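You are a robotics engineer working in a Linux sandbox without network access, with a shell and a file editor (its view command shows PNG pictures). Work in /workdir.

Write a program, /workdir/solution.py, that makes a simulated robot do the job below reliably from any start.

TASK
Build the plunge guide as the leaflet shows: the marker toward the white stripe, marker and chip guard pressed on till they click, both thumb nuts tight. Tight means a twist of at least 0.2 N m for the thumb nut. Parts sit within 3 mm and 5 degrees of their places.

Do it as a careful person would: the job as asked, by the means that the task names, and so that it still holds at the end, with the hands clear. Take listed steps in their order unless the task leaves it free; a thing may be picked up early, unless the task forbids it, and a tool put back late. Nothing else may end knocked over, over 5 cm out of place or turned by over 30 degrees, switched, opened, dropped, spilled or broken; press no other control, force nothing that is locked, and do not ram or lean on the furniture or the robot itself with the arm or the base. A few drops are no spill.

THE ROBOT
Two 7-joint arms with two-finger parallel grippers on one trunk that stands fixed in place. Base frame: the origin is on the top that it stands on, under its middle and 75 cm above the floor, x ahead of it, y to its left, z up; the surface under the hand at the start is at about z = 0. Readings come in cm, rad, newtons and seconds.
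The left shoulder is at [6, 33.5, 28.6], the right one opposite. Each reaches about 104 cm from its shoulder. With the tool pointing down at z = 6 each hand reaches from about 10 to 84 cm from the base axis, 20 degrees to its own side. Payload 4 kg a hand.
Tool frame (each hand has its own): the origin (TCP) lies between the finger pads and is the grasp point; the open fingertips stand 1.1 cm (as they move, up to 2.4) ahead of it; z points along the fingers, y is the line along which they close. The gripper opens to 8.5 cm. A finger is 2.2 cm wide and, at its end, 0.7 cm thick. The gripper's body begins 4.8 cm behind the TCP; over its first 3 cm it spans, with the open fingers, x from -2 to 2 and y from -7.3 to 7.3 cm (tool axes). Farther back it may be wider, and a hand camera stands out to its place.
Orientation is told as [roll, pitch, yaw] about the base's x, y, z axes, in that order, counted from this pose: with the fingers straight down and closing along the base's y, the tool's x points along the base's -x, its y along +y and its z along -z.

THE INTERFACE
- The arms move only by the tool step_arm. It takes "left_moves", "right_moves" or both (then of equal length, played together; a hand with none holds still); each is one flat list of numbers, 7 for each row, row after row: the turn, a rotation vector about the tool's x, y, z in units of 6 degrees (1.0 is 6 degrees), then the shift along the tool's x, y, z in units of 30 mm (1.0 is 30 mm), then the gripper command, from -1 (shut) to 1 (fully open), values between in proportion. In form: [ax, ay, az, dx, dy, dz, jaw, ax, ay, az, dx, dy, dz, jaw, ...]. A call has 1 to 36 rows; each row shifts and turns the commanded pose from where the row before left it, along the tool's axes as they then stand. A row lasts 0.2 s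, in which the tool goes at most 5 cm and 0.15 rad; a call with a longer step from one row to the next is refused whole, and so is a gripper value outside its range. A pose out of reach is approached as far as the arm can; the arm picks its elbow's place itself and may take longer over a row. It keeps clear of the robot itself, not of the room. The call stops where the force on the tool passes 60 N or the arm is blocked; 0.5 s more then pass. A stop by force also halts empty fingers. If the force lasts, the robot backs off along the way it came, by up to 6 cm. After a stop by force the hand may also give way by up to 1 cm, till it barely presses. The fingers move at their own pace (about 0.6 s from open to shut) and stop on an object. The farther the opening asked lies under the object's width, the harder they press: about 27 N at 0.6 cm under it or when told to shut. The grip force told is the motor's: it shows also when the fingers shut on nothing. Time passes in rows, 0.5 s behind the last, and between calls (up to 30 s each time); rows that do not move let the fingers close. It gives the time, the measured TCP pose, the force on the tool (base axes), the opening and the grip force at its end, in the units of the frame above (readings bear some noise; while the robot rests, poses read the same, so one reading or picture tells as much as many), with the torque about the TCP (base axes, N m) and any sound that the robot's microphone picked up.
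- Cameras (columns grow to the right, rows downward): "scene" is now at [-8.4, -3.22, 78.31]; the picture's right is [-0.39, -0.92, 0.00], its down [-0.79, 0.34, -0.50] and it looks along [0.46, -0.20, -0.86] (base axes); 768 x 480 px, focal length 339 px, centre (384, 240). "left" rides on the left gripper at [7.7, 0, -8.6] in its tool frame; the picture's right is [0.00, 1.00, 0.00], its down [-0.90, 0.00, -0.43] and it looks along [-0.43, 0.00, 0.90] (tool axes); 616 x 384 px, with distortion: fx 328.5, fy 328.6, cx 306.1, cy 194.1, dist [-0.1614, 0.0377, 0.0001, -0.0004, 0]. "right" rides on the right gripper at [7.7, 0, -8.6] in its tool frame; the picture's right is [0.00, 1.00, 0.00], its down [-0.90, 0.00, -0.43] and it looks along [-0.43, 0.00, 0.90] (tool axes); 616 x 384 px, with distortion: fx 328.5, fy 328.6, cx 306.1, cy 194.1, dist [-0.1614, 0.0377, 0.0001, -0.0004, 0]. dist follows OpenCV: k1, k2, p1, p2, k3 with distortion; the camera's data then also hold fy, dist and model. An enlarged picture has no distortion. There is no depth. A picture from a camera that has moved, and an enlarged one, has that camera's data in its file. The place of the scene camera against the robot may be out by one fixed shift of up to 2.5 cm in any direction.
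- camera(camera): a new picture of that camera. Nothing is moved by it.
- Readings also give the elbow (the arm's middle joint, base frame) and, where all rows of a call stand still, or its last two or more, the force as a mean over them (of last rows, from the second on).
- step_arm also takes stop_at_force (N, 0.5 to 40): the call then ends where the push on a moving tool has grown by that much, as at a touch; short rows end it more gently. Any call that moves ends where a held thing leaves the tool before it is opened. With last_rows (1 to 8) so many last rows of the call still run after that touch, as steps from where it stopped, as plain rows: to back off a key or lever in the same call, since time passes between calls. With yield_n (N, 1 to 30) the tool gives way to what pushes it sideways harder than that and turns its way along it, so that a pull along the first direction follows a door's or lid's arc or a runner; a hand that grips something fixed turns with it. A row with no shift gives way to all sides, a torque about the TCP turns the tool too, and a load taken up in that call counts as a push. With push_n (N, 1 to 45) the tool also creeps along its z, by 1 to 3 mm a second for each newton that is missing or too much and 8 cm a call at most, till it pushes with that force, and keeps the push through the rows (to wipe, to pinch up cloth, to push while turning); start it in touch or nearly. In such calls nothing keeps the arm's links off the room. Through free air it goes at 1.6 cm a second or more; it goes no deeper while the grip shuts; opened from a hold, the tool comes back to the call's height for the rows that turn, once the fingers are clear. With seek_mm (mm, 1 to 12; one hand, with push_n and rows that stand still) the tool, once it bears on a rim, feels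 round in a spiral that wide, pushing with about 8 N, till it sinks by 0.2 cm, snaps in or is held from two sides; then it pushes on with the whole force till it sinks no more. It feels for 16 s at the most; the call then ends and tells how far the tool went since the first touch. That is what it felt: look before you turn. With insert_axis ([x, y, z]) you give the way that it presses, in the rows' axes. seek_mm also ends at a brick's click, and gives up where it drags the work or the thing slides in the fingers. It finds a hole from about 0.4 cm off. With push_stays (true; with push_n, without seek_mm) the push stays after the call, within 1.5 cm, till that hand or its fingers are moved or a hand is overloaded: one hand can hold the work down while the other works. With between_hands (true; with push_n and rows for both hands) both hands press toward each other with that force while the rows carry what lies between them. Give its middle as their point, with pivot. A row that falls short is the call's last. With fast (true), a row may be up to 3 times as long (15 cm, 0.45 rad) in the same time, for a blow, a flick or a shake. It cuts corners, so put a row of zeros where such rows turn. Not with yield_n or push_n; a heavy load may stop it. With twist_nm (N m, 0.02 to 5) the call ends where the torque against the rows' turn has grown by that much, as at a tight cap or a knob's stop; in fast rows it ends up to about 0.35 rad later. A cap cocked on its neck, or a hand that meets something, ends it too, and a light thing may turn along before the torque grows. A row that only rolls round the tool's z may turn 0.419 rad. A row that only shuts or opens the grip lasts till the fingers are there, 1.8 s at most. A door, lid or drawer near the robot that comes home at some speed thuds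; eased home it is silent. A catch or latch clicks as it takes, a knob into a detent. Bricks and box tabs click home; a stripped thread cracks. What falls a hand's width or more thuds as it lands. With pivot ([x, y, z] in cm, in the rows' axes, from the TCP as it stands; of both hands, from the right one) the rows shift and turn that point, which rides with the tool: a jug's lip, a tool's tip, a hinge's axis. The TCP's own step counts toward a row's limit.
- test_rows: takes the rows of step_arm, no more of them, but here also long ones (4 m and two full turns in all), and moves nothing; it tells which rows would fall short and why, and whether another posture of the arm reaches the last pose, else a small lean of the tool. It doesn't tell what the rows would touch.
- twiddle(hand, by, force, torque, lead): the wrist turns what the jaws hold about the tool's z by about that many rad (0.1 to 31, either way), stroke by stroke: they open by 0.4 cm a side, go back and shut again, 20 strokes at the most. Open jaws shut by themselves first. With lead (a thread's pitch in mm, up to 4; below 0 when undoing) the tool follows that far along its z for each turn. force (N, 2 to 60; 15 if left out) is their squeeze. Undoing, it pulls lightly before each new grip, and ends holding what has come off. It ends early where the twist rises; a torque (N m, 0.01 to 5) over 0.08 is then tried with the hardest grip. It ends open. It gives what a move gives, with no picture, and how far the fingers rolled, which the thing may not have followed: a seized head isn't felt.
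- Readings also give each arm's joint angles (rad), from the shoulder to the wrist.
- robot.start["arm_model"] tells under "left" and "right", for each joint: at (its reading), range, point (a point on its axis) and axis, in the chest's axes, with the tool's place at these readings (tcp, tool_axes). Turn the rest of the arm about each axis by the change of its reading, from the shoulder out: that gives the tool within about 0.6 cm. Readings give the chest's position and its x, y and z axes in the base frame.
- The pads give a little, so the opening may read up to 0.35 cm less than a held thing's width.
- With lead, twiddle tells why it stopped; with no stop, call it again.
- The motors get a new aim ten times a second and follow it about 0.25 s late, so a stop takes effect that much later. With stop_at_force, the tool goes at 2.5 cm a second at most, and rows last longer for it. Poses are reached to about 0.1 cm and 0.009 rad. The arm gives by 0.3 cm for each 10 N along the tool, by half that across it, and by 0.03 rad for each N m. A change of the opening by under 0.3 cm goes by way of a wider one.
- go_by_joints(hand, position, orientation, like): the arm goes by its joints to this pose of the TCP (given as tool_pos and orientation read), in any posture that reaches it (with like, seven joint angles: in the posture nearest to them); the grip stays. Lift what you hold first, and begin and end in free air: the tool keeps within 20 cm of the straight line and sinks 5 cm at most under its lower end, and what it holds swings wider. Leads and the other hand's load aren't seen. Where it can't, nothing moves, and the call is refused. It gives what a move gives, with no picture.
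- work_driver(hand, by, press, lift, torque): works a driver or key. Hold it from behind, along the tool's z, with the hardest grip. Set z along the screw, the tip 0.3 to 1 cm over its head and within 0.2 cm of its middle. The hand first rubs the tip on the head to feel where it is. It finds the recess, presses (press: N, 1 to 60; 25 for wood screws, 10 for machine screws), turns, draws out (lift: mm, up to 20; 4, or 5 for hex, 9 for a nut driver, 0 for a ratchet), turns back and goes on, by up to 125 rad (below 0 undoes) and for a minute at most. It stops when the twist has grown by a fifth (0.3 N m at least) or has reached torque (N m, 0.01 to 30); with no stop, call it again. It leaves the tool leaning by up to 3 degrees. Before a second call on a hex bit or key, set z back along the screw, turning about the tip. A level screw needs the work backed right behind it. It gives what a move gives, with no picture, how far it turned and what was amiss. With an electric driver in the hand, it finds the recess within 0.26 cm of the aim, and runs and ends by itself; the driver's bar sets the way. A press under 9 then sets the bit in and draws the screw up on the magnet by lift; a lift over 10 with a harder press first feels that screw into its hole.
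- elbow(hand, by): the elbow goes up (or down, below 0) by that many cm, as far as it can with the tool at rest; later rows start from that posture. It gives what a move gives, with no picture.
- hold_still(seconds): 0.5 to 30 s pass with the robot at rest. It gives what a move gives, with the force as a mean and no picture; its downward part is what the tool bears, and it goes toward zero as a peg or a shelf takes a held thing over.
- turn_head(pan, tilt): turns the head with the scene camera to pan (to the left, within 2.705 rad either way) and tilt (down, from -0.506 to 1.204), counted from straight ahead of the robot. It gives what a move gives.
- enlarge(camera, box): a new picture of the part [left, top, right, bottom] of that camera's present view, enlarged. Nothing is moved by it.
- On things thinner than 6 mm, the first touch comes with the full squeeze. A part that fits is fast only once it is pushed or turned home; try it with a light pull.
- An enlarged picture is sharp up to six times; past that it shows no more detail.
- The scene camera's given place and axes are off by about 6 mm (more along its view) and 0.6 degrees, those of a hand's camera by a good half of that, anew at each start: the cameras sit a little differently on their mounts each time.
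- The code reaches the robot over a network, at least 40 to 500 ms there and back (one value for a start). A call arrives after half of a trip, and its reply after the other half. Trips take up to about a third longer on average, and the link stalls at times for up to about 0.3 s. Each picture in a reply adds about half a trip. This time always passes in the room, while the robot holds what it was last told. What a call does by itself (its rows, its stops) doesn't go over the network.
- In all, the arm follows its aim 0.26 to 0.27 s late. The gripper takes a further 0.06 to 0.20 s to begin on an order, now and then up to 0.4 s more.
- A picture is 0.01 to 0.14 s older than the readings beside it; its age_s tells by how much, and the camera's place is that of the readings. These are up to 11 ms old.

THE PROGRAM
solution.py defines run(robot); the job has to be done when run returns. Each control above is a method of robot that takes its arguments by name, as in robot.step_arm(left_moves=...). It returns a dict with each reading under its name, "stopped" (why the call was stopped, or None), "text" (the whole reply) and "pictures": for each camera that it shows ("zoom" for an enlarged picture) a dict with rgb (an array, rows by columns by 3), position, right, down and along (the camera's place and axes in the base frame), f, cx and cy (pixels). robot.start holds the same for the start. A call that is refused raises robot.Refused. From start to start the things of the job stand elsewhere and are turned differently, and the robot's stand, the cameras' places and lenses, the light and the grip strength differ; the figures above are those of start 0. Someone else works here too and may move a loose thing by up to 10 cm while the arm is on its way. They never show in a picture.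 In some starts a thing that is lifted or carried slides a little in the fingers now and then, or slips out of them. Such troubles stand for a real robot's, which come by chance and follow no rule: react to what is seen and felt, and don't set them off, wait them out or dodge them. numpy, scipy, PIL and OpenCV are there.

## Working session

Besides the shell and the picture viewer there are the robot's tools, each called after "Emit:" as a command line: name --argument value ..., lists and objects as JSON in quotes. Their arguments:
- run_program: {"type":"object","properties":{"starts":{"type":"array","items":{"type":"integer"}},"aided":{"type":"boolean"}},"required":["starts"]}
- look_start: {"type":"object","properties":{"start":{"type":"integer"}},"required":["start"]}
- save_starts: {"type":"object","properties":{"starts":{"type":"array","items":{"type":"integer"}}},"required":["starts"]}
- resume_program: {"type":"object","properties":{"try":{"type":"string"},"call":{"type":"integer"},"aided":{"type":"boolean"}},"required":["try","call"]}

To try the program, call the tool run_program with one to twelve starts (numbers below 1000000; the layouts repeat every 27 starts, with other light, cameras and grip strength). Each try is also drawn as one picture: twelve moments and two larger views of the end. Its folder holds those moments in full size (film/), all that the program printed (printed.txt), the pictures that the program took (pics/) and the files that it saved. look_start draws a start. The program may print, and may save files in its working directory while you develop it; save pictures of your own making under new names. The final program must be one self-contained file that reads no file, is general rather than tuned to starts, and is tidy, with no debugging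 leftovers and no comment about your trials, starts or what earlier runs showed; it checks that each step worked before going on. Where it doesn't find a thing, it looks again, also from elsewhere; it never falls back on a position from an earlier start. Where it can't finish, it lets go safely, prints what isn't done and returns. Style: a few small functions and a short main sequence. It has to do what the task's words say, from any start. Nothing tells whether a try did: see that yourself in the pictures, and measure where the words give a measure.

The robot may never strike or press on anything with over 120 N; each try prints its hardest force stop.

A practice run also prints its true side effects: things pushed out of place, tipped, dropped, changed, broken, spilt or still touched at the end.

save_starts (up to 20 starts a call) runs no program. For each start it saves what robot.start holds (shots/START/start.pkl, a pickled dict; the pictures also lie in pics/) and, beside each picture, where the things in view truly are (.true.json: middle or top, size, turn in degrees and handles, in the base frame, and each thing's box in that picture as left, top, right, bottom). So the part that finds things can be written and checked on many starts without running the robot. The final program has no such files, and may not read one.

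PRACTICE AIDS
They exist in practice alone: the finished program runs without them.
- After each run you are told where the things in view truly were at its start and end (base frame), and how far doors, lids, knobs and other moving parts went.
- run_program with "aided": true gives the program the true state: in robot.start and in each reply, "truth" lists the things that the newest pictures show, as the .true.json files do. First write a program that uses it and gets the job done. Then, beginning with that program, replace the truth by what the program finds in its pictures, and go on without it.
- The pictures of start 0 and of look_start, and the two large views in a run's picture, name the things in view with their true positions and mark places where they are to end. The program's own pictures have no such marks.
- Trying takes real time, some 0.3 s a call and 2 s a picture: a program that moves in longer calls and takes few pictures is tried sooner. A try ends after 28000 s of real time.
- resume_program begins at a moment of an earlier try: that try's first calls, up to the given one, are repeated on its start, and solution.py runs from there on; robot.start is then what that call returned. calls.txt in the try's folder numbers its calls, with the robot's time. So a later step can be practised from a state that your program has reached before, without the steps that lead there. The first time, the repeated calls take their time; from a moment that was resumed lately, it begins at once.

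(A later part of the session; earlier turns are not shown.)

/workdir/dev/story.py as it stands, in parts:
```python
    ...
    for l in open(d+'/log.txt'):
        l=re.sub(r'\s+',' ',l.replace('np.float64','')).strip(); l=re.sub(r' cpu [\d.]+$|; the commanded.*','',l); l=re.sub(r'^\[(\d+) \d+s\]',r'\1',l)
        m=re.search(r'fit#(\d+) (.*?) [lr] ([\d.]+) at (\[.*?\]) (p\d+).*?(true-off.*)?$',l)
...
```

```bash
cd /workdir; grep -E "plan |take |set_down|RELEASE|blocked|limit|inspect|REFUSED" runs/020_start11/log.txt | sed 's/  */ /g; s/; the commanded.*//; s/ cpu.*//' | cut -c1-150 | grep -v "inspect.*done" | head -70; grep -E "plan carr|TROUBLE" runs/020_start21/log.txt runs/020_start26/log.txt | cut -c5-150 | head -6
```

```text
[91 119s] > go_by_joints the left upper arm leant on something, up to 25 N | hardest press of base, trunk or arm so far: 38 N | stops so far: 1 | stop
[100 122s] plan base done left 0 cost 5.6 via [30. 12.597 0. ]
[110 141s] take left base done w 1.41 q [-1.5 0.5 -0.1 1.8 0. 0.9 0.1]
[118 158s] set_down left done w 2.34 q [-0.6 0.1 0.1 1.9 -0. 1.2 1.8]
[118 158s] RELEASE None
[136 199s] > step_arm the left upper arm leant on something, up to 18 N | hardest press of base, trunk or arm so far: 38 N | stops so far: 2 | stopped
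[145 204s] plan drill bush done left 0 cost 2.5 via None
[156 234s] take left drill bush done w 2.6 q [-1.8 0.8 0. 1.7 -0. 0.7 0.1]
[172 256s] plan chip guard done right 0 cost 1.6 via None
[182 274s] take right chip guard done w 4.95 q [ 1.4 0.7 0. 2. -0. 0.5 1. ]
[188 292s] > go_by_joints hardest press of base, trunk or arm so far: 38 N | stops so far: 3 | stopped (right hand): the arm was blocked
[188 292s] put right TROUBLE the right arm stopped (right hand): the arm was blocked
[188 292s] RELEASE the right arm stopped (right hand): the arm was blocked
[197 310s] set_down right done w 5.82 q [ 1.4 0.3 0. 1.8 -0. 1.1 0.9]
[205 322s] plan chip guard done left 0 cost 2.3 via None
[215 338s] take left chip guard done w 4.93 q [-1.4 0.5 -0. 2.5 0.1 0.2 -0.1]
[231 361s] plan spring done left 0 cost 1.3 via None
[239 370s] take left spring done w 2.31 q [-1.1 0.5 -0. 2.2 0. 0.5 -0.1]
[257 395s] plan spring done left 20 cost 5.6 via None
[267 407s] take left spring done w 2.32 q [-1.1 0.6 -0.1 2.1 -0.4 0.6 -0.8]
[285 434s] plan carriage done left 20 cost 11.2 via [18. -3.403 0. ]
[296 452s] take left carriage done w 4.02 q [-1.8 0.9 0. 1.5 0.2 0.4 -0.5]
[306 474s] set_down left done w 4.94 q [-0.7 0.2 -0.1 2. -0.4 1. 1.8]
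[306 474s] plan carriage done left 0 cost 2.2 via None
[309 478s] take left carriage TROUBLE the carriage isn't where it was
[309 478s] RELEASE the carriage isn't where it was
[325 492s] plan carriage done right 10 cost 2.3 via None
[334 512s] take right carriage done w 3.95 q [ 1.3 0.5 -0.1 2.4 -0.3 0.1 0.7]
[351 536s] plan marker done right 20 cost 5.5 via None
[361 554s] take right marker done w 1.88 q [-1.8 0.7 -0.1 2.1 0.1 0.7 -0. ]
[380 597s] plan bearing done left 0 cost 3.5 via None
[385 612s] > go_by_joints the left upper arm leant on something, up to 48 N | hardest press of base, trunk or arm so far: 44 N | stops so far: 4 | sto
[385 612s] take left bearing TROUBLE the left arm stopped (left hand): the arm was blocked (upper arm on something outside)
[385 612s] RELEASE the left arm stopped (left hand): the arm was blocked (upper arm on something outside)
[391 621s] plan bearing done left 0 cost 5.5 via None
[402 647s] take left bearing done w 3.15 q [-2. 0.5 -0. 2.4 0.1 0.2 2.1]
[405 656s] > go_by_joints the left forearm leant on something, up to 46 N | hardest press of base, trunk or arm so far: 44 N | stops so far: 5 | stopp
[405 656s] put left TROUBLE the left arm stopped (left hand): the arm was blocked (forearm on something outside)
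[405 656s] RELEASE the left arm stopped (left hand): the arm was blocked (forearm on something outside)
[406 657s] > step_arm the left forearm leant on something, up to 60 N | hardest press of base, trunk or arm so far: 55 N | stops so far: 6 | stopped i
[406 657s] set_down left TROUBLE the left arm stopped in row 6 (left hand): the arm was blocked (forearm on something outside)
[408 663s] > go_by_joints the left forearm leant on something, up to 56 N | hardest press of base, trunk or arm so far: 55 N | stops so far: 7 | stopp
[408 663s] set_down left TROUBLE the left arm stopped (left hand): the arm was blocked (forearm on something outside)
[427 700s] plan bearing done right 10 cost 6.2 via None
[438 748s] take right bearing done w 3.09 q [1.7 0.7 0. 1.8 0. 0.8 0.2]
[455 777s] plan spindle done right 10 cost 2.2 via None
[463 790s] take right spindle done w 0.98 q [1.3 0.7 0. 1.3 0.1 1.3 0.6]
[481 819s] plan bridge done right 40 cost 9.9 via [20. -3.403 0. ]
[491 839s] take right bridge done w 3.4 q [-2.4 0.8 0. 2.5 0.8 0.6 -0.1]
[494 842s] REFUSED go_by_joints it found no way there; nothing moved
[501 862s] set_down right done w 4.36 q [ 0.4 0.8 1.1 1.6 -0.3 1.7 0.8]
[501 862s] plan bridge done left 0 cost 1.8 via None
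[502 865s] > go_by_joints the right forearm leant on something, up to 13 N | hardest press of base, trunk or arm so far: 55 N | stops so far: 8, the h
[502 865s] RELEASE the right arm stopped (right hand): the force on the tool passed its limit at 60 N (the readings are from after the stop)
[509 873s] plan bridge done left 0 cost 3.8 via None
[518 890s] take left bridge done w 3.39 q [-1.2 0.7 -0. 2. 0.1 0.4 1.1]
[522 901s] RELEASE the base isn't where it was
[530 921s] set_down left done w 4.28 q [-1.1 0.3 -0.1 1.8 0. 1. 1.1]
[537 934s] plan bridge done left 0 cost 5.8 via None
[546 950s] take left bridge done w 3.39 q [-1.2 0.7 -0. 2. 0.1 0.4 1.1]
[560 975s] plan thumb nut done left 0 cost 2.0 via None
[568 986s] take left thumb nut done w 2.69 q [-1.3 0.9 -0. 1.5 0. 0.8 -0.1]
[581 1012s] > twiddle the left upper arm leant on something, up to 47 N | hardest press of base, trunk or arm so far: 55 N | stops so far: 9, the hard
[583 1014s] > step_arm the left upper arm leant on something, up to 46 N | hardest press of base, trunk or arm so far: 55 N | stops so far: 10, the ha
[583 1014s] put left TROUBLE the left arm stopped in row 2 (left hand): the arm was blocked (upper arm on something outside)
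[583 1014s] RELEASE the left arm stopped in row 2 (left hand): the arm was blocked (upper arm on something outside)
[585 1016s] > step_arm the left upper arm leant on something, up to 18 N | hardest press of base, trunk or arm so far: 55 N | stops so far: 11, the ha
[593 1034s] plan thumb nut done left 0 cost 2.1 via None
[602 1048s] take left thumb nut done w 2.72 q [-1.3 1. -0. 1.1 0. 1. -0. ]
[616 1076s] > twiddle the left upper arm leant on something, up to 47 N | hardest press of base, trunk or arm so far: 55 N | stops so far: 12, the har
/020_start21/log.txt:[156 252s] plan carriage done right 10 cost 8.7 via [16.    42.359  0.   ] cpu 3.1
/020_start21/log.txt:[162 263s] take right carriage TROUBLE the fingers met something by the carriage
/020_start21/log.txt:[173 275s] plan carriage done left 40 cost 9.3 via [16.    42.359  0.   ] cpu 2.7
/020_start21/log.txt:[179 292s] take left carriage TROUBLE the fingers met something by the carriage
/020_start21/log.txt:[190 303s] plan carriage done right 10 cost 10.7 via [16.    42.359  0.   ] cpu 2.9
/020_start21/log.txt:[197 321s] take right carriage TROUBLE the fingers met something by the carriage
```

View /workdir/runs/020_start11/film.png

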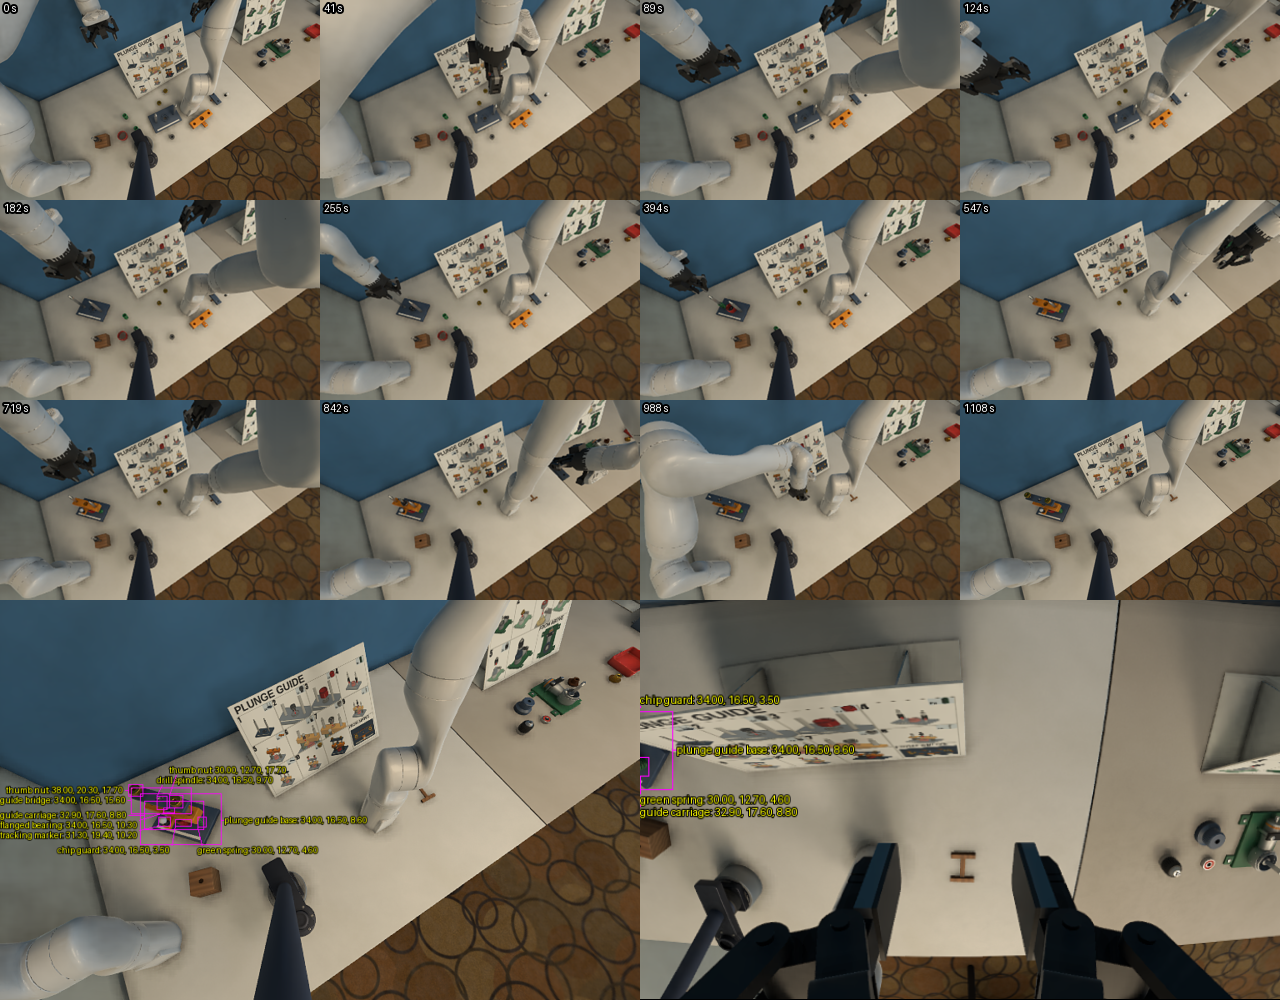

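```bash
cd /workdir; ls; wc -l src/*; cat src/a_geometry.py src/b_parts.py
```

```text
dev
lg.sh
mk.sh
mont.py
old
pics
runs
shots
solution.py
src
start0
  138 src/a_geometry.py
  141 src/b_parts.py
  194 src/c_sight.py
   89 src/d_body.py
  150 src/e_hand.py
  213 src/f_bench.py
  163 src/g_plans.py
  253 src/h_steps.py
 1341 total
"""Builds the plunge guide of the leaflet.

Lengths are in cm, poses are 4 x 4 matrices in the base frame. Every part is
found by fitting a model of its edges to the hand cameras' pictures.
"""
from contextlib import suppress
from copy import copy
from dataclasses import dataclass
from itertools import product

import cv2
import numpy as np
from numpy.linalg import inv, norm
from scipy.optimize import least_squares
from scipy.spatial.transform import Rotation


class Trouble(Exception):
    """A step didn't work."""


# ---------------------------------------------------------------- geometry

def pose(x=0.0, y=0.0, z=0.0, yaw=0.0, pitch=0.0, roll=0.0):
    (cy, cp, cr), (sy, sp, sr) = np.cos([yaw, pitch, roll]), np.sin([yaw, pitch, roll])
    return np.array([[cy * cp, cy * sp * sr - sy * cr, cy * sp * cr + sy * sr, x],
                     [sy * cp, sy * sp * sr + cy * cr, sy * sp * cr - cy * sr, y],
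                     [-sp, cp * sr, cp * cr, z], [0, 0, 0, 1]])


def poses(xs, ys, yaws=(0,)):
    """Level poses on a grid."""
    frames = np.tile([pose(yaw=yaw) for yaw in yaws], (len(xs), len(ys), 1, 1, 1))
    frames[..., 0, 3], frames[..., 1, 3] = np.reshape(xs, (-1, 1, 1)), np.reshape(ys, (-1, 1))
    return frames.reshape(-1, 4, 4)


def apply(frame, points):
    return points @ frame[..., :3, :3].swapaxes(-1, -2) + (frame[:, None, :3, 3] if frame.ndim > 2 else frame[:3, 3])


def raised(frame, by, slant=(0, 0)):
    return pose(slant[0] * by, slant[1] * by, by) @ frame


def yaw_of(frame):
    return np.arctan2(-frame[0, 1], frame[1, 1])


def upright(frame):
    return frame[2, 2] > 0.97


def level(frame, height):
    """A level frame, turned like another, at the point so high on its axis."""
    return pose(*apply(frame, (0, 0, height)), yaw_of(frame))


def about(pivot, change):
    return pivot @ change @ inv(pivot)


def turn_between(a, b):
    return Rotation.from_matrix(a[:3, :3].T @ b[:3, :3]).as_rotvec()


def apart(a, b):
    return norm(a[:3, 3] - b[:3, 3])


def unit(v):
    return v / np.maximum(norm(v, axis=-1, keepdims=True), 1e-9)


def pieces(items, size):
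    return [items[first:first + size] for first in range(0, len(items), size)]


def block(hx, hy, z0, z1, x=0.0, y=0.0, radius=0.0):
    """An upright solid: a frame at its middle, its half sizes and the radius laid round them."""
    return pose(x, y, (z0 + z1) / 2), np.array([hx, hy, (z1 - z0) / 2, radius])


def drum(radius, z0, z1, x=0.0, y=0.0):
    return block(0, 0, z0, z1, x, y, radius)


def rod(a, b, radius):
    d = np.subtract(b, a)
    frame = pose(*a, yaw=np.arctan2(d[1], d[0]), pitch=np.arctan2(np.hypot(d[0], d[1]), d[2]))
    return moved(frame, [drum(radius, 0, norm(d))])[0]


def moved(frame, solids):
    return [(frame @ at, size) for at, size in solids]


def corners(solids):
    """Points round the upper and the lower rim of each solid."""
    a = np.arange(0.5, 12) * np.pi / 6
    around = np.array([(x, y, z) for x, y in zip(np.cos(a), np.sin(a)) for z in (-1, 1)]) / np.cos(a[0])
    return np.vstack([apply(at, np.sign(around) * size[:3] + around * (size[3], size[3], 0)) for at, size in solids])


def distances(points, solids):
    """How far each point lies outside each solid."""
    frames, sizes = (np.array(column) for column in zip(*solids))
    local = np.abs((points - frames[:, None, :3, 3]) @ frames[:, :3, :3]) - sizes[:, None, :3]
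    flat = norm(np.maximum(local[..., :2], 0), axis=-1) + np.minimum(local[..., :2].max(-1), 0)
    both = np.stack([flat - sizes[:, 3:], local[..., 2]], -1)
    return norm(np.maximum(both, 0), axis=-1) + np.minimum(both.max(-1), 0)


# An edge model has a row for each point: place, direction and the signed radius
# of a round surface about it, whose outline is what the camera sees (0 for a sharp edge).

def ring(radius, z, x=0.0, y=0.0, wire=0.0, count=36):
    a = np.linspace(0, 2 * np.pi, count, endpoint=False)
    c, s, o = np.cos(a), np.sin(a), np.ones(count)
    return np.c_[x + radius * c, y + radius * s, z * o, -s, c, 0 * o, wire * o]


def line(a, b, count=12, wire=0.0):
    d = np.subtract(b, a)
    places = a + (np.arange(count)[:, None] + 0.5) / count * d
    return np.c_[places, np.tile(unit(d), (count, 1)), np.full(count, wire)]


def flanks(radius, z0, z1, x=0.0, y=0.0, count=6):
    return np.vstack([line((x, y, z0), (x, y, z1), count, wire) for wire in (radius, -radius)])


def outline(x0, x1, y0, y1, z, wire=0.0, spacing=0.6):
    ends = np.array([(x0, y0, z), (x1, y0, z), (x1, y1, z), (x0, y1, z)])
    return np.vstack([line(a, b, max(4, int(norm(b - a) / spacing)), -wire)
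                      for a, b in zip(ends, np.roll(ends, -1, 0))])


# ---------------------------------------------------------------- the parts

@dataclass
class Kind:
    """A kind of part, in a frame under its middle."""
    edges: list
    solids: list
    colour: str
    width: float = 0.0      # between the fingers
    tips: float = 0.0       # how high on it the fingertips end
    turns: tuple = ()       # the turns in which it looks the same; none given for a round part
    handles: tuple = (0,)   # where along its length it can be held, just to move it on the table
    lies: float = 0.0       # how high over the table it is laid out
    leans: float = 0.0      # and how far it may lean there
    falls: tuple = ()       # the other pitches at which it can come to rest, once it has fallen
    grips: tuple = ()       # where along its axis it can be held then
    under: tuple = ()       # and the edges that show only then

    def __post_init__(self):
        self.edges = np.vstack(self.edges)
        self.height = max(at[2, 3] + size[2] for at, size in self.solids)
        inside = np.array(list(product((-0.85, -0.3, 0.3, 0.85), (-0.8, 0, 0.8), (-0.6, 0.8))))
        self.body = np.vstack([apply(at, inside * (size[:3] + (0.7 * size[3], 0.7 * size[3], 0)))
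                               for at, size in self.solids[:2 if self.height < 15 else 1]])

    def grounded(self, frame):
        """A pose, raised or lowered till the part rests on the table."""
        return raised(frame, -corners(moved(frame, self.solids))[:, 2].min())

    def resting(self, pitch):
        return self.grounded(pose(pitch=pitch) @ pose(z=-self.height / 2))

    def swivel(self, frame):
        """The turn on the table that shifts the part's ends by 1 cm; 0 where no turn shows."""
        if not self.turns and abs(frame[2, 2]) > 0.97:
            return 0.0
        return 2 / np.ptp(corners(moved(pose(yaw=-yaw_of(frame)) @ frame, self.solids))[:, :2], axis=0).max()


LYING = np.pi / 2
PLATE, SHOULDER, POST_TOP, POSTS = 1.8, 15.0, 17.2, (-5.5, 5.5)
CARRIAGE_SEAT, PIN_Y, BAR = 7.3, -4.1, (0, 2, -2, 4, -4, 5.5, -5.5)

SHEET = pose(y=-9.65, roll=-0.55)
PRINT = np.vstack([line((x, 0, 0.9), (x, 0, 27.4), 15) for x in (-21, -19.9, -9.95, 0, 9.95, 19.9, 21)]
                  + [line((-19.9, 0, z), (19.9, 0, z), 20) for z in (0, 0.9, 9.7, 18.6)]
                  + [line((10.5, 0, z), (19.5, 0, z), 8) for z in (1.8, 7.9)])

KINDS = {
    "leaflet": Kind([np.c_[apply(SHEET, PRINT[:, :3]), PRINT[:, 3:6] @ SHEET[:3, :3].T, PRINT[:, 6]]],
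                    moved(SHEET @ pose(y=0.3), [block(21, 0, 0, 31.5, radius=1.0)]), "grey", turns=(0,)),
    "base": Kind(
        [outline(-7, 7, -4.91, -4.11, PLATE + 0.01, spacing=0.35), ring(1.0, PLATE, count=20),
         outline(-8.4, 8.4, -5.4, 5.4, PLATE - 0.1, wire=0.1, spacing=1.2)]
        + [ring(0.3, POST_TOP, x, count=20) for x in POSTS] + [flanks(0.7, 8, 14.7, x) for x in POSTS],
        [block(8.5, 5.5, 0, PLATE)] + [drum(0.7, 0, SHOULDER, x) for x in POSTS]
        + [drum(0.4, SHOULDER, POST_TOP, x) for x in POSTS], "slate", 1.4, 10.8, (0,), POSTS),
    "drill bush": Kind(
        [ring(1.305, 2.8), ring(0.585, 2.8, count=24), flanks(1.36, 1.5, 2.7), ring(1.345, 1.42, count=24),
         flanks(0.89, 0.1, 1.3, count=3)],
        [drum(1.35, 1.4, 2.8), drum(0.89, 0, 1.4)], "grey", 2.7, 1.95,
        falls=(LYING, np.pi, 1.25), grips=(2.1,), under=(ring(0.8, 0, count=24), ring(0.495, 0, count=24))),
    "chip guard": Kind(
        [ring(2.437, 3.4, count=48), ring(2.236, 3.4, count=48), flanks(2.45, 0.1, 3.3), ring(2.45, 0)],
        [drum(2.45, 0, 3.4)], "red", 4.9, 1.2, falls=(LYING,), grips=(1.7,), under=(ring(2.236, 0),)),
    "spring": Kind(
        [ring(0.96, 5.15, wire=0.185), ring(0.96, 5.15, wire=-0.185), ring(0.96, 0.35, wire=-0.185),
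         flanks(1.12, 0.3, 5.1, count=14)],
        [drum(1.12, 0, 5.15)], "green", 2.3, 4.1,
        falls=(LYING,), grips=(2.6, 4.1, 1.1), under=(ring(0.96, 0.35, wire=0.185),)),
    "carriage": Kind(
        [ring(1.3, 3), outline(-7.1, 7.1, -1.77, 1.77, 2.84, wire=0.16)] + [ring(0.865, 3, x) for x in POSTS]
        + [outline(-7.26, 7.26, -1.94, 1.94, 0.1, spacing=1.5), outline(-1.08, 1.08, -5.18, -1.9, 1.0)],
        [block(7.28, 1.96, 0, 3), block(1.1, 1.6, 0, 1.05, y=-3.6)], "orange", 4.0, 1.25, (0,), BAR),
    "marker": Kind(
        [ring(0, 2.39, wire=0.95), flanks(0.8, 0.1, 1.1), ring(0.8, 0.02), ring(0.79, 1.14)],
        [drum(0.92, 2.19, 2.59), drum(0.8, 0, 1.15), drum(0.65, 1.7, 3.08), drum(0.2, 3.1, 3.35)], "grey", 1.9, 1.1,
        falls=(1.51,), grips=(2.39,)),
    "bearing": Kind(
        [ring(1.55, 2.4), ring(1.28, 2.4), ring(0.8, 2.4, count=24), ring(0.634, 2.4, count=20),
         flanks(1.59, 1.3, 2.3, count=4), ring(1.585, 1.22, count=24)],
        [drum(1.6, 1.2, 2.4), drum(1.2, 0, 1.2)], "grey", 3.2, 1.4,
        falls=(LYING, np.pi, 1.25), grips=(1.8,),
        under=(ring(1.11, 0), ring(0.555, 0, count=20), flanks(1.2, 0.1, 1.1, count=4))),
    "stand": Kind([outline(-2.76, 2.76, -2.76, 2.76, 5.8, wire=0.2), outline(-2.93, 2.93, -2.93, 2.93, 0.1, spacing=1.2)],
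                  [block(2.97, 2.97, 0, 6)], "wood", turns=tuple(np.arange(4) * np.pi / 2)),
    "spindle": Kind(
        [ring(1.06, 10.35), flanks(1.1, 9.1, 10.3), ring(1.1, 9.02), ring(0.35, 14.4, count=18), flanks(0.51, 10.6, 14.2),
         flanks(0.5, 4.8, 9.0, count=12), flanks(0.39, 0.3, 4.3, count=8), ring(0.38, 0.1, count=16)],
        [drum(0.42, 10.35, 14.4), drum(1.08, 9.0, 10.35), drum(0.4, 0, 9.0)], "grey", 1.05, 11.9,
        lies=0.6, leans=0.015, falls=(1.495,), grips=(12.4, 7.0)),
    "bridge": Kind(
        [ring(0.95, 1.2), outline(-7.1, 7.1, -1.5, 1.5, 1.0, wire=0.2),
         outline(-7.27, 7.27, -1.67, 1.67, 0.05, spacing=1.5)] + [ring(0.465, 1.2, x, count=24) for x in POSTS],
        [block(7.3, 1.7, 0, 1.2)], "slate", 3.4, 0.15, (0, np.pi), BAR, 1.0, falls=(0,)),
    "rest": Kind([outline(-3.5, 3.5, -2.5, 2.5, 1)], [block(0.5, 2.5, 0, 0.95, x) for x in (-3, 3)], "wood"),
    "thumb nut": Kind(
        [ring(1.305, 1.8, count=48), ring(0.515, 1.8, count=24), flanks(1.32, 0.7, 1.7, count=4)],
        [drum(1.35, 0.6, 1.8), drum(0.9, 0, 0.6)], "brass", 2.7, 0.45,
        falls=(LYING, np.pi, 0.93), grips=(1.2,), under=(ring(1.305, 0.6), ring(0.87, 0), ring(0.515, 0, count=24))),
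}


@dataclass(eq=False)
class Part:
    """A part, its place in the base's frame, and how far above that it meets what it goes on."""
    name: str
    seat: tuple = None
    entry: float = 0.0
    drops: tuple = (0,)     # how high over its place it may be let go, to slide down the posts
    at: np.ndarray = None
    dropped: bool = False
    fast: bool = False      # clicked on or screwed tight
    done: bool = False

    def __post_init__(self):
        self.kind = copy(KINDS[self.name])
        self.rests = [pose(z=self.kind.lies)]
        self.tried, self.mirages = [], []   # the hands that had a go, and the places where it only seemed to be

    def lose(self):
        """Forgets where the part is; from now on it may lie in any way."""
        kind, self.at, self.dropped = KINDS[self.name], None, True
        self.kind.edges = np.vstack([kind.edges, *kind.under])
        self.rests[1:] = map(kind.resting, kind.falls)

    def solids(self, at=None):
        return moved(self.at if at is None else at, self.kind.solids)


def parts_in_order():
    return [Part("drill bush", (0, 0, PLATE - 1.4), 1.8), Part("chip guard", (0, 0, PLATE), 1.4),
            *(Part("spring", (x, 0, PLATE), POST_TOP - PLATE, (4.8,)) for x in POSTS),
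            Part("carriage", (0, 0, CARRIAGE_SEAT), POST_TOP - CARRIAGE_SEAT, (0.5, 1.7, 3.0)),
            Part("marker", (0, PIN_Y, CARRIAGE_SEAT + 1.2), 1.0),
            Part("bearing", (0, 0, CARRIAGE_SEAT + 1.8), 1.2),
            Part("spindle", (0, 0, CARRIAGE_SEAT + 4.2 - 9.0), 9.0),
            Part("bridge", (0, 0, SHOULDER), POST_TOP - SHOULDER),
            *(Part("thumb nut", (x, 0, SHOULDER + 1.2), 1.0) for x in POSTS)]
```

```bash
cd /workdir; cat src/d_body.py src/e_hand.py
```

```text
# ---------------------------------------------------------------- the robot's body

UPPER_ARM, FOREARM, WRIST = 42.08, 31.43, 30.95
JOINT_LIMITS = np.array([2.8, 2.1, 2.8, 2.49, 2.8, 1.99, 2.75])
DOWN = pose(pitch=np.pi)
CAMERA = np.array([[0, -0.903, -0.43, 7.7], [1, 0, 0, 0], [0, -0.43, 0.903, -8.6], [0, 0, 0, 1]])
MAST = [drum(5.2, 0, 9), block(10, 2.8, 8, 12, x=-1), rod((0, 0, 9), (-16, 0, 72), 2.3), drum(10, 70, 90, x=-15)]
FEET = [drum(radius, z0, z1, 6, y) for y in (33, -33) for radius, z0, z1 in ((4.8, 0, 16), (6, 16, 34))]
TABLE = [block(300, 300, -9, 0)]


def shoulder(sign):
    return np.array([6.0, 33.0 * sign, 28.58])


def joints_for(sign, tool):
    """The elbow-up posture (swing, lift, elbow and three wrist angles) for a tool pose, or None."""
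    w = apply(tool, (0, 0, -WRIST)) - shoulder(sign)
    bend = (w @ w - UPPER_ARM ** 2 - FOREARM ** 2) / (2 * UPPER_ARM * FOREARM)
    if abs(bend) > 0.97:
        return None
    swing, elbow = np.arctan2(w[1], w[0]), np.arccos(bend)
    lift = np.arctan2(np.hypot(w[0], w[1]), w[2]) - np.arctan2(FOREARM * np.sin(elbow), UPPER_ARM + FOREARM * bend)
    m = pose(yaw=swing, pitch=lift + elbow)[:3, :3].T @ tool[:3, :3] * (-1, -1, 1)
    q = np.array([swing, lift, 0, elbow, np.arctan2(m[1, 2], m[0, 2]), np.arccos(np.clip(m[2, 2], -1, 1)),
                  np.arctan2(m[2, 1], -m[2, 0])])
    return q if np.all(np.abs(q) < JOINT_LIMITS) else None


def arm_frames(sign, q):
    """The elbow's, the wrist's and the tool's frame in a posture."""
    elbow = pose(*shoulder(sign), q[0], q[1]) @ pose(z=UPPER_ARM, yaw=q[2], pitch=q[3])
    wrist = elbow @ pose(z=FOREARM, yaw=q[4], pitch=q[5])
    return elbow, wrist, wrist @ pose(z=WRIST, yaw=q[6] + np.pi)


def tip_reach(opening):
    """How far the fingertips stand ahead of the tool's origin."""
    return min(2.4, np.sqrt(5.75 ** 2 - (opening / 2 - 0.55) ** 2) - 3.3)


def hand_balls(opening):
    """The hand as balls (x, y, z, radius) in the tool's frame."""
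    tip, half = tip_reach(opening), opening / 2
    finger = [(x, half + r, tip - back, r) for x in (-0.7, 0, 0.7)
              for back, r in ((0.4, 0.4), (1.1, 0.45), (2, 0.55), (3, 0.6))]
    finger += [(x, *np.add((half + 1.3, tip - 4.7), t * np.array([4.2 + 0.2 * half - half, -3.3 - tip])), 1.25)
               for x in (-0.7, 0.7) for t in (0, 0.33, 0.66, 1)]
    finger += [(0, 2, -6.8, 2), (0, 3.5, -8.3, 2), (-4.3, 0.6, -9.4, 1.25), (-4.3, 0.6, -11, 1.25), (5.3, 2.8, -17.8, 2.4)]
    middle = [(0, 0, -6.8, 2), (8.2, 0, -9.8, 1.9), (6, 0, -11, 1), (5.5, 0, -17.8, 2.4), (0, 0, -12, 4.1)]
    middle += [(0, 0, -back, 4.4 + back / 60) for back in (15, 19, 23, 27, 31)]
    return np.vstack([finger, np.multiply(finger, (1, -1, 1, 1)), middle])


def arm_balls(sign, q, balls):
    """The hand's balls, the forearm and the top of the upper arm in the base frame."""
    elbow, wrist, tool = arm_frames(sign, q)
    links = np.vstack([np.linspace(wrist[:3, 3], elbow[:3, 3], 7), np.linspace(elbow[:3, 3], shoulder(sign), 7)[1:4]])
    return np.vstack([np.c_[apply(tool, balls[:, :3]), balls[:, 3]], np.c_[links, np.full(len(links), 5.5)]])


def arm_solids(sign, q, margin=0):
    elbow, wrist, tool = (frame[:3, 3] for frame in arm_frames(sign, q))
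    return [rod(shoulder(sign), elbow, 6), rod(elbow, wrist, 6), rod(wrist, tool, 6 + margin),
            rod((wrist + tool) / 2, tool, 10 + margin)]


def room(sign, postures, balls, solids):
    """The least room between the arm in these postures and each solid."""
    body = np.vstack([arm_balls(sign, q, balls) for q in postures])
    return (distances(body[:, :3], solids) - body[:, 3]).min(1)


def strain(sign, tools, balls, solids):
    """How awkward these tool poses are for an arm; endless where it can't take them."""
    postures = [joints_for(sign, tool) for tool in tools]
    if any(q is None for q in postures) or np.abs(np.diff(postures, axis=0)).max(initial=0) > 1.5:
        return np.inf
    gaps, q = room(sign, postures, balls, solids), np.abs(postures).max(0)
    if gaps.min() < 0.1:
        return np.inf
    return np.sum(np.maximum(1.6 - gaps, 0) ** 2) + 0.03 * q[6] ** 2 + 3 * np.maximum(q - JOINT_LIMITS + 0.3, 0).sum()


def finger_solids(opening):
    tip, half = tip_reach(opening), opening / 2
    return [solid for sign in (1, -1) for solid in (block(1.15, 0.4, tip - 3.8, tip + 0.05, y=sign * (half + 0.4)),
                                                    block(1.4, 0.8, tip - 6, tip - 2, y=sign * (half + 0.9)),
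                                                    rod((0, sign * (half + 1), tip - 5), (0, sign * 5.5, -7), 1.7))]
# ---------------------------------------------------------------- moving a hand

class Hand:
    """One arm with its gripper and its camera."""

    def __init__(self, robot, side, sign):
        self.robot, self.side, self.sign = robot, side, sign
        self.mirror = np.array([-sign, 1, sign, 1, sign, 1, sign])
        self.mount = pose()                 # how the camera truly sits against its given place
        self.load, self.held = None, None   # the part in the fingers, and its pose in the tool's frame
        self.seen, self.grip = None, 0.0    # that pose in the camera's frame, and the opening, as at the grasp
        self.origin = None                  # where the part was taken from
        self.slant = (0, 0)                 # how the hand has to drift as it rises from where it is
        self.jaw, self.calibrated, self.clicked = 1.0, False, False
        self.read(robot.start)
        self.view = Picture(robot.start["pictures"][side], self)

    def read(self, reply):
        reading = {key.split("_", 1)[1]: value for key, value in reply.items() if key.startswith(self.side + "_")}
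        self.at = pose(*reading["tool_pos"], *reading["orientation"][::-1]) @ DOWN
        self.joints, self.width = self.mirror * reading["joint angles"], reading["grip_width"]
        self.clicked |= any(line.startswith("heard") and ("snap" in line or "click" in line)
                            for line in reply["text"].splitlines())
        if self.load:
            self.load.at = self.at @ self.held
        return reply

    def check_load(self):
        if self.load and self.width < self.grip - 0.45:
            part, self.load = self.load, None
            part.lose()
            raise Trouble(f"the {part.name} slipped out")

    def check(self, reply):
        self.check_load()
        if reply["stopped"]:
            raise Trouble(f"the {self.side} arm {reply['stopped']}")

    def play(self, rows, **options):
        for some in pieces(rows, 36):
            moves = [float(value) for row in some for value in (*row, self.jaw)]
            reply = self.read(self.robot.step_arm(**{self.side + "_moves": moves}, **options))
            if reply["stopped"]:
                break
        return reply

    def rows(self, path, step):
        """The rows that take the tool along straight lines through these poses."""
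        rows = []
        for start, end in zip([self.at, *path], path):
            turn, shift = turn_between(start, end), (end - start)[:3, 3] @ start[:3, :3]
            count = int(max(norm(shift) / step, norm(turn) / 0.145)) + 1
            for done in np.arange(count) / count:
                along = Rotation.from_rotvec(-turn * done).apply(shift)
                rows.append([*np.degrees(turn) / 6 / count, *along / 3 / count])
        return rows

    def move(self, *path, step=4.0):
        self.check(self.play(self.rows(path, step)))

    def rise(self):
        slant, self.slant = self.slant, (0, 0)
        self.move(raised(self.at, 8, slant), step=1.6)

    def feel(self, goal, force, step=0.25):
        """Moves slowly toward a pose; tells whether it got there without meeting this force."""
        reply = self.play(self.rows([goal], step), stop_at_force=force)
        self.check_load()
        return not reply["stopped"]

    def press(self, force, roll=0.0, **options):
        self.play([[0, 0, np.degrees(roll) / 30, 0, 0, 0]] * 5, push_n=force, insert_axis=(-self.at[2, :3]).tolist(), **options)
        self.check_load()

    def open(self, width):
        self.load, self.jaw = None, float(np.clip(width / 4.25 - 1, -1, 1))
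        self.play([[0] * 6])

    def balls(self):
        load = corners(self.load.solids(self.held)) if self.load else ()
        return np.vstack([hand_balls(self.width), *((*point, 0.3) for point in load)])

    def imagine(self, tool):
        """A stand-in for the wide picture that the camera would give with the tool at this pose."""
        view = copy(self.view)
        view.given, view.fingers = tool @ CAMERA, moved(tool, finger_solids(self.width))
        return view

    def look(self):
        return Picture(self.robot.camera(camera=self.side)["pictures"][self.side], self)

    def look_at(self, solids, margin=0.6):
        """A picture enlarged on these solids."""
        points = corners([(at, size + (0, 0, margin / 2, margin)) for at, size in solids])
        pixels, whole = self.imagine(self.at).pixels(points), self.view.size
        size = whole * np.clip((np.ptp(pixels, axis=0) / whole).max(), 1 / 6, 1)
        corner = np.clip((pixels.min(0) + pixels.max(0) - size) / 2, 0, whole - size)
        box = [int(value) for value in (*corner, *(corner + size))]
        return Picture(self.robot.enlarge(camera=self.side, box=box)["pictures"]["zoom"], self)

    def above(self, frame, height):
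        """The highest pose over another, up to a height, that the arm can take."""
        lifts = (raised(frame, by) for by in np.arange(height - frame[2, 3], 0, -3))
        return next((lift for lift in lifts if joints_for(self.sign, lift) is not None), frame)

    def way(self, goal, solids):
        """The lowest free way to a pose: up to a start, through some postures to an end, and down."""
        balls, ways, chance = self.balls(), [], np.random.default_rng(0)

        def add(start, end, stops):
            postures = np.vstack([np.linspace(a, b, 25) for a, b in zip(stops, stops[1:])])
            ways.append((room(self.sign, postures, balls, solids).min(), start, end, stops))
            return ways[-1][0] > 2.5

        for height in np.arange(min(self.at[2, 3], goal[2, 3]), 56, 3):
            start, end = self.above(self.at, height), self.above(goal, height)
            first, last = joints_for(self.sign, start), joints_for(self.sign, end)
            first = self.joints if first is None or abs(first[6] - self.joints[6]) > 2 else first
            if last is not None and add(start, end, [first, last]):
                break
        plain = list(ways)
        for spread in np.linspace(0.15, 0.7, 80) if plain and max(way[0] for way in plain) < 1 else ():
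            _, start, end, (first, last) = plain[chance.integers(len(plain))]
            detour = (first + last) / 2 + spread * chance.normal(size=7) * (1, 1, 0, 1, 0, 1, 0)
            if np.all(np.abs(detour) < JOINT_LIMITS - 0.1) and detour[3] > 0.3 and add(start, end, [first, detour, last]):
                break
        best = max(ways, key=lambda way: way[0], default=None)
        if not best or best[0] < min(0.3, room(self.sign, [self.joints, best[3][-1]], balls, solids).min() - 0.3):
            raise Trouble(f"the {self.side} arm has no free way")
        return best[1:]

    def travel(self, goal, solids):
        start, end, stops = self.way(goal, solids)
        if apart(self.at, start) > 0.1:
            self.move(start)
        if np.ptp(stops, axis=0).max() < 0.4 and apart(start, end) < 16 and len(stops) == 2:
            return self.move(end, goal, step=3.0)
        for first, last in zip(stops, stops[1:]):
            try:
                self.swing(last)
            except self.robot.Refused:
                self.move(*(arm_frames(self.sign, q)[2] for q in np.linspace(first, last, 13)[1:]))
        if apart(end, goal) > 0.1:
            self.move(goal)

    def swing(self, posture):
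        goal = arm_frames(self.sign, posture)[2]
        angles = Rotation.from_matrix((goal @ DOWN)[:3, :3]).as_euler("xyz")
        self.check(self.read(self.robot.go_by_joints(
            hand=self.side, position=goal[:3, 3].tolist(), orientation=angles.tolist(), like=(self.mirror * posture).tolist())))
```

```bash
cd /workdir; cat src/g_plans.py
```

```text
# ---------------------------------------------------------------- choosing a hold

SLIGHT, STEEP = (0, 0.17, -0.17, 0.35, -0.35), (0.52, -0.52, 0.7, -0.7, 0.87, -0.87, 1.05, -1.05)
TAKING, LEAVING = 1.2, 0.9      # how much wider than a part the fingers open


@dataclass
class Plan:
    """Which hand takes a part and how, and where on the table it sets it down if it can't fit it with that hold."""
    cost: float = np.inf
    hand: Hand = None
    hold: np.ndarray = None
    spot: np.ndarray = None


def breadth(kind, hold):
    """How wide a part is between the fingers: it is held by its sides, or else by its ends or askew."""
    return kind.width if abs(hold[2, 1]) < 0.01 else np.ptp(corners(kind.solids) @ hold[:3, 1])


def upright_holds(kind, tilts, end):
    """Poses of the tool in the frame of a part that stands upright."""
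    for offset, tilt, side in product((0,) if end is None else kind.handles, tilts, (0, np.pi) if kind.turns else (0,)):
        height = kind.tips + 0.9 * np.cos(tilt) + 1.1 * abs(np.sin(tilt))
        yield pose(offset, z=height, yaw=side) @ DOWN @ pose(pitch=tilt) @ pose(z=0.9 - tip_reach(kind.width))


def fallen_holds(kind, tilts, start, end):
    """The same for a fallen part, with the fingertips clear of the table at its start and its end."""
    pitch, ways = np.pi if start[2, 2] < -0.5 else LYING, list(product(kind.grips, (0, np.pi)))
    if pitch == LYING and kind.height < 6:
        ways += product([kind.height / 2], (np.pi / 2, -np.pi / 2))
    for tilt, (grip, side) in product(tilts, ways):
        hold = pose(z=grip, pitch=-pitch) @ pose(yaw=side) @ DOWN @ pose(pitch=tilt) @ pose(z=0.9)
        width = breadth(kind, hold)
        tips = np.array(list(product((-1.1, 1.1), np.multiply((-0.5, 0.5), width + TAKING + 1.4), [0])))
        for rest in (kind.grounded(frame) for frame in (start, end) if frame is not None):
            hold = inv(rest) @ raised(rest @ hold, max(0.25 - apply(rest @ hold, tips)[:, 2].min(), 0))
        if apply(inv(hold), np.array([(0, 0, grip - 0.4), (0, 0, grip + 0.4)]))[:, 2].min() < 0:
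            yield hold @ pose(z=-tip_reach(width))


def makeshift_holds(kind, start):
    """Holds that only get a part out of a tight place: askew, off the middle of the pads, or high up."""
    rest = kind.grounded(start)
    turns = np.arange(24) * np.pi / 12 if kind.swivel(start) else (0, np.pi / 24)
    tips = {0.3, max(min(corners(moved(rest, kind.solids))[:, 2].max() - 0.7, PLATE + 0.25), 0.3)}
    for turn, tilt, shift, height in product(turns, (0, 0.3, 0.6, -0.3, -0.6), (0, 0.6, -0.6), tips):
        place = pose(*level(rest, kind.height / 2)[:2, 3], height + 1.1 * abs(np.sin(tilt)), yaw_of(rest) + turn)
        hold = inv(rest) @ place @ DOWN @ pose(pitch=tilt) @ pose(x=shift)
        if breadth(kind, hold) < 7:
            yield hold @ pose(z=-tip_reach(breadth(kind, hold)))


def slant_at(part, frame):
    """How a part is to drift as it is lifted, to get out from under the bracket of the mast."""
    overhead = corners(part.solids(frame)) * (1, 1, 0) + (0, 0, 10)
    return 0.7 * unit(frame[:2, 3]) * (distances(overhead, MAST).min() < 1.5)


def best_turn(bench, hand, part, frame, hold, opening, heights):
    """Of the turns in which a part looks the same at a place, the easiest for a hand, and its strain."""
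    solids, balls = bench.obstacles(hand, part, parked=True), hand_balls(breadth(part.kind, hold) + opening)
    turns = part.kind.turns or np.arange(1 if part.kind.swivel(frame) else 24) * np.pi / 12
    frames, slant = [frame @ pose(yaw=turn) for turn in turns], slant_at(part, frame)
    costs = [strain(hand.sign, [raised(frame @ hold, height, slant) for height in heights], balls, solids) for frame in frames]
    return min(costs), frames[np.argmin(costs)]


def best_take(bench, hand, part, hold, frame):
    return best_turn(bench, hand, part, frame, hold, TAKING, (0, 4, 9))


def best_put(bench, hand, part, hold):
    options = [(*best_turn(bench, hand, part, bench.seat(part), hold, LEAVING, (drop, drop + 4, part.entry + 4)), drop)
               for drop in part.drops]
    return min(options, key=lambda option: option[0] + option[2])


def best_plan(bench, part, start, holds, spot=None):
    """The easiest way to take a part from a start to its place, or to a spot on the table."""
    best = Plan()
    for hold, hand in product(holds, bench.hands):
        lean = np.arccos(min(1, *(-(frame @ hold)[2, 2] for frame in (start, pose() if spot is None else spot))))
        cost = 8 * lean + norm(hold[:2, 3]) + 2 * part.tried.count(hand) if lean < 1.2 else np.inf
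        if cost < best.cost:
            cost += best_take(bench, hand, part, hold, start)[0]
        if cost < best.cost:
            cost += (best_put(bench, hand, part, hold) if spot is None else best_take(bench, hand, part, hold, spot))[0]
        if cost < best.cost:
            best = Plan(cost, hand, hold, spot)
    return best


def proper_plan(bench, part, start, tilts, spot=None):
    holds = upright_holds(part.kind, tilts, spot) if upright(start) else fallen_holds(part.kind, tilts, start, spot)
    return best_plan(bench, part, start, holds, spot)


def free_spots(bench, part, rest):
    """Poses on the table with much room round them, the best first."""
    x, y = bench.middle
    yaws = np.arange(8 if part.kind.swivel(rest) else 1) * np.pi / 4
    spots = poses(np.arange(16, x + 24, 2), np.arange(y - 32, y + 33, 2), yaws) @ rest
    points = apply(spots, np.vstack([corners(part.kind.solids[:2])[::3], part.kind.body[::2]]))
    gaps = distances(points.reshape(-1, 3), bench.solids(part)).min(0).reshape(len(spots), -1).min(1)
    merit = np.where(gaps > 2, np.minimum(gaps, 7) - 0.05 * norm(spots[:, :2, 3] - (30, 0), axis=1), -np.inf)
    for _ in range(10 + 4 * len(yaws)):
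        if merit.max() == -np.inf:
            break
        spot = spots[merit.argmax()]
        yield spot
        merit[norm(spots[:, :2, 3] - spot[:2, 3], axis=1) + 4 * norm(spots[:, :2, 1] - spot[:2, 1], axis=1) < 7] = -np.inf


def stops(bench, part, rest, tilts):
    """Ways to set a part down on a free spot, from which it can go on: if upright to its place, if lying to upright."""
    for spot in free_spots(bench, part, rest):
        onward = None if upright(spot) or part is bench.spindle else pose(*spot[:2, 3])
        if proper_plan(bench, part, spot, tilts, onward).cost < np.inf:
            yield proper_plan(bench, part, part.at, SLIGHT + STEEP, spot)


def shifts(bench, part):
    """Ways to get a part onto a free spot just as it lies."""
    rest = inv(level(part.at, part.kind.height / 2)) @ part.at
    holds = [hold for hold in makeshift_holds(part.kind, part.at)
             if any(best_take(bench, hand, part, hold, part.at)[0] < np.inf for hand in bench.hands)]
    for spot in free_spots(bench, part, part.kind.grounded(rest)):
        yield best_plan(bench, part, part.at, holds, spot)


def cramped(base):
    """Whether a post stands too near the robot for a hand to turn a nut on it."""
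    return distances(apply(base, np.array([(x, 0, POST_TOP) for x in POSTS])), MAST + FEET).min() < 7


def base_plans(bench, base):
    for spot in free_spots(bench, base, pose()):
        if not cramped(spot) and norm(turn_between(base.at, spot)) < 0.8:
            yield proper_plan(bench, base, base.at, SLIGHT, spot)


def plans(bench, part):
    """A nearly upright hold; else a stop on the table for a new hold; else a steep hold; else any hold."""
    slight, steep = ((0,), ()) if part.name == "thumb nut" else (SLIGHT, STEEP)
    if upright(part.at):
        yield proper_plan(bench, part, part.at, slight)
    if part is not bench.spindle and part.at[2, 2] > -0.5:
        yield from stops(bench, part, pose(), slight)
    if upright(part.at) or part is bench.spindle:
        yield proper_plan(bench, part, part.at, slight + steep)
    if not upright(part.at):
        yield from stops(bench, part, part.rests[1], STEEP)
    if part.dropped:
        yield from shifts(bench, part)


def plan(bench, part):
    for way in (base_plans if part is bench.base else plans)(bench, part):
        if way.cost < np.inf:
            return way
    raise Trouble(f"no hand can take the {part.name} to its place")
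```

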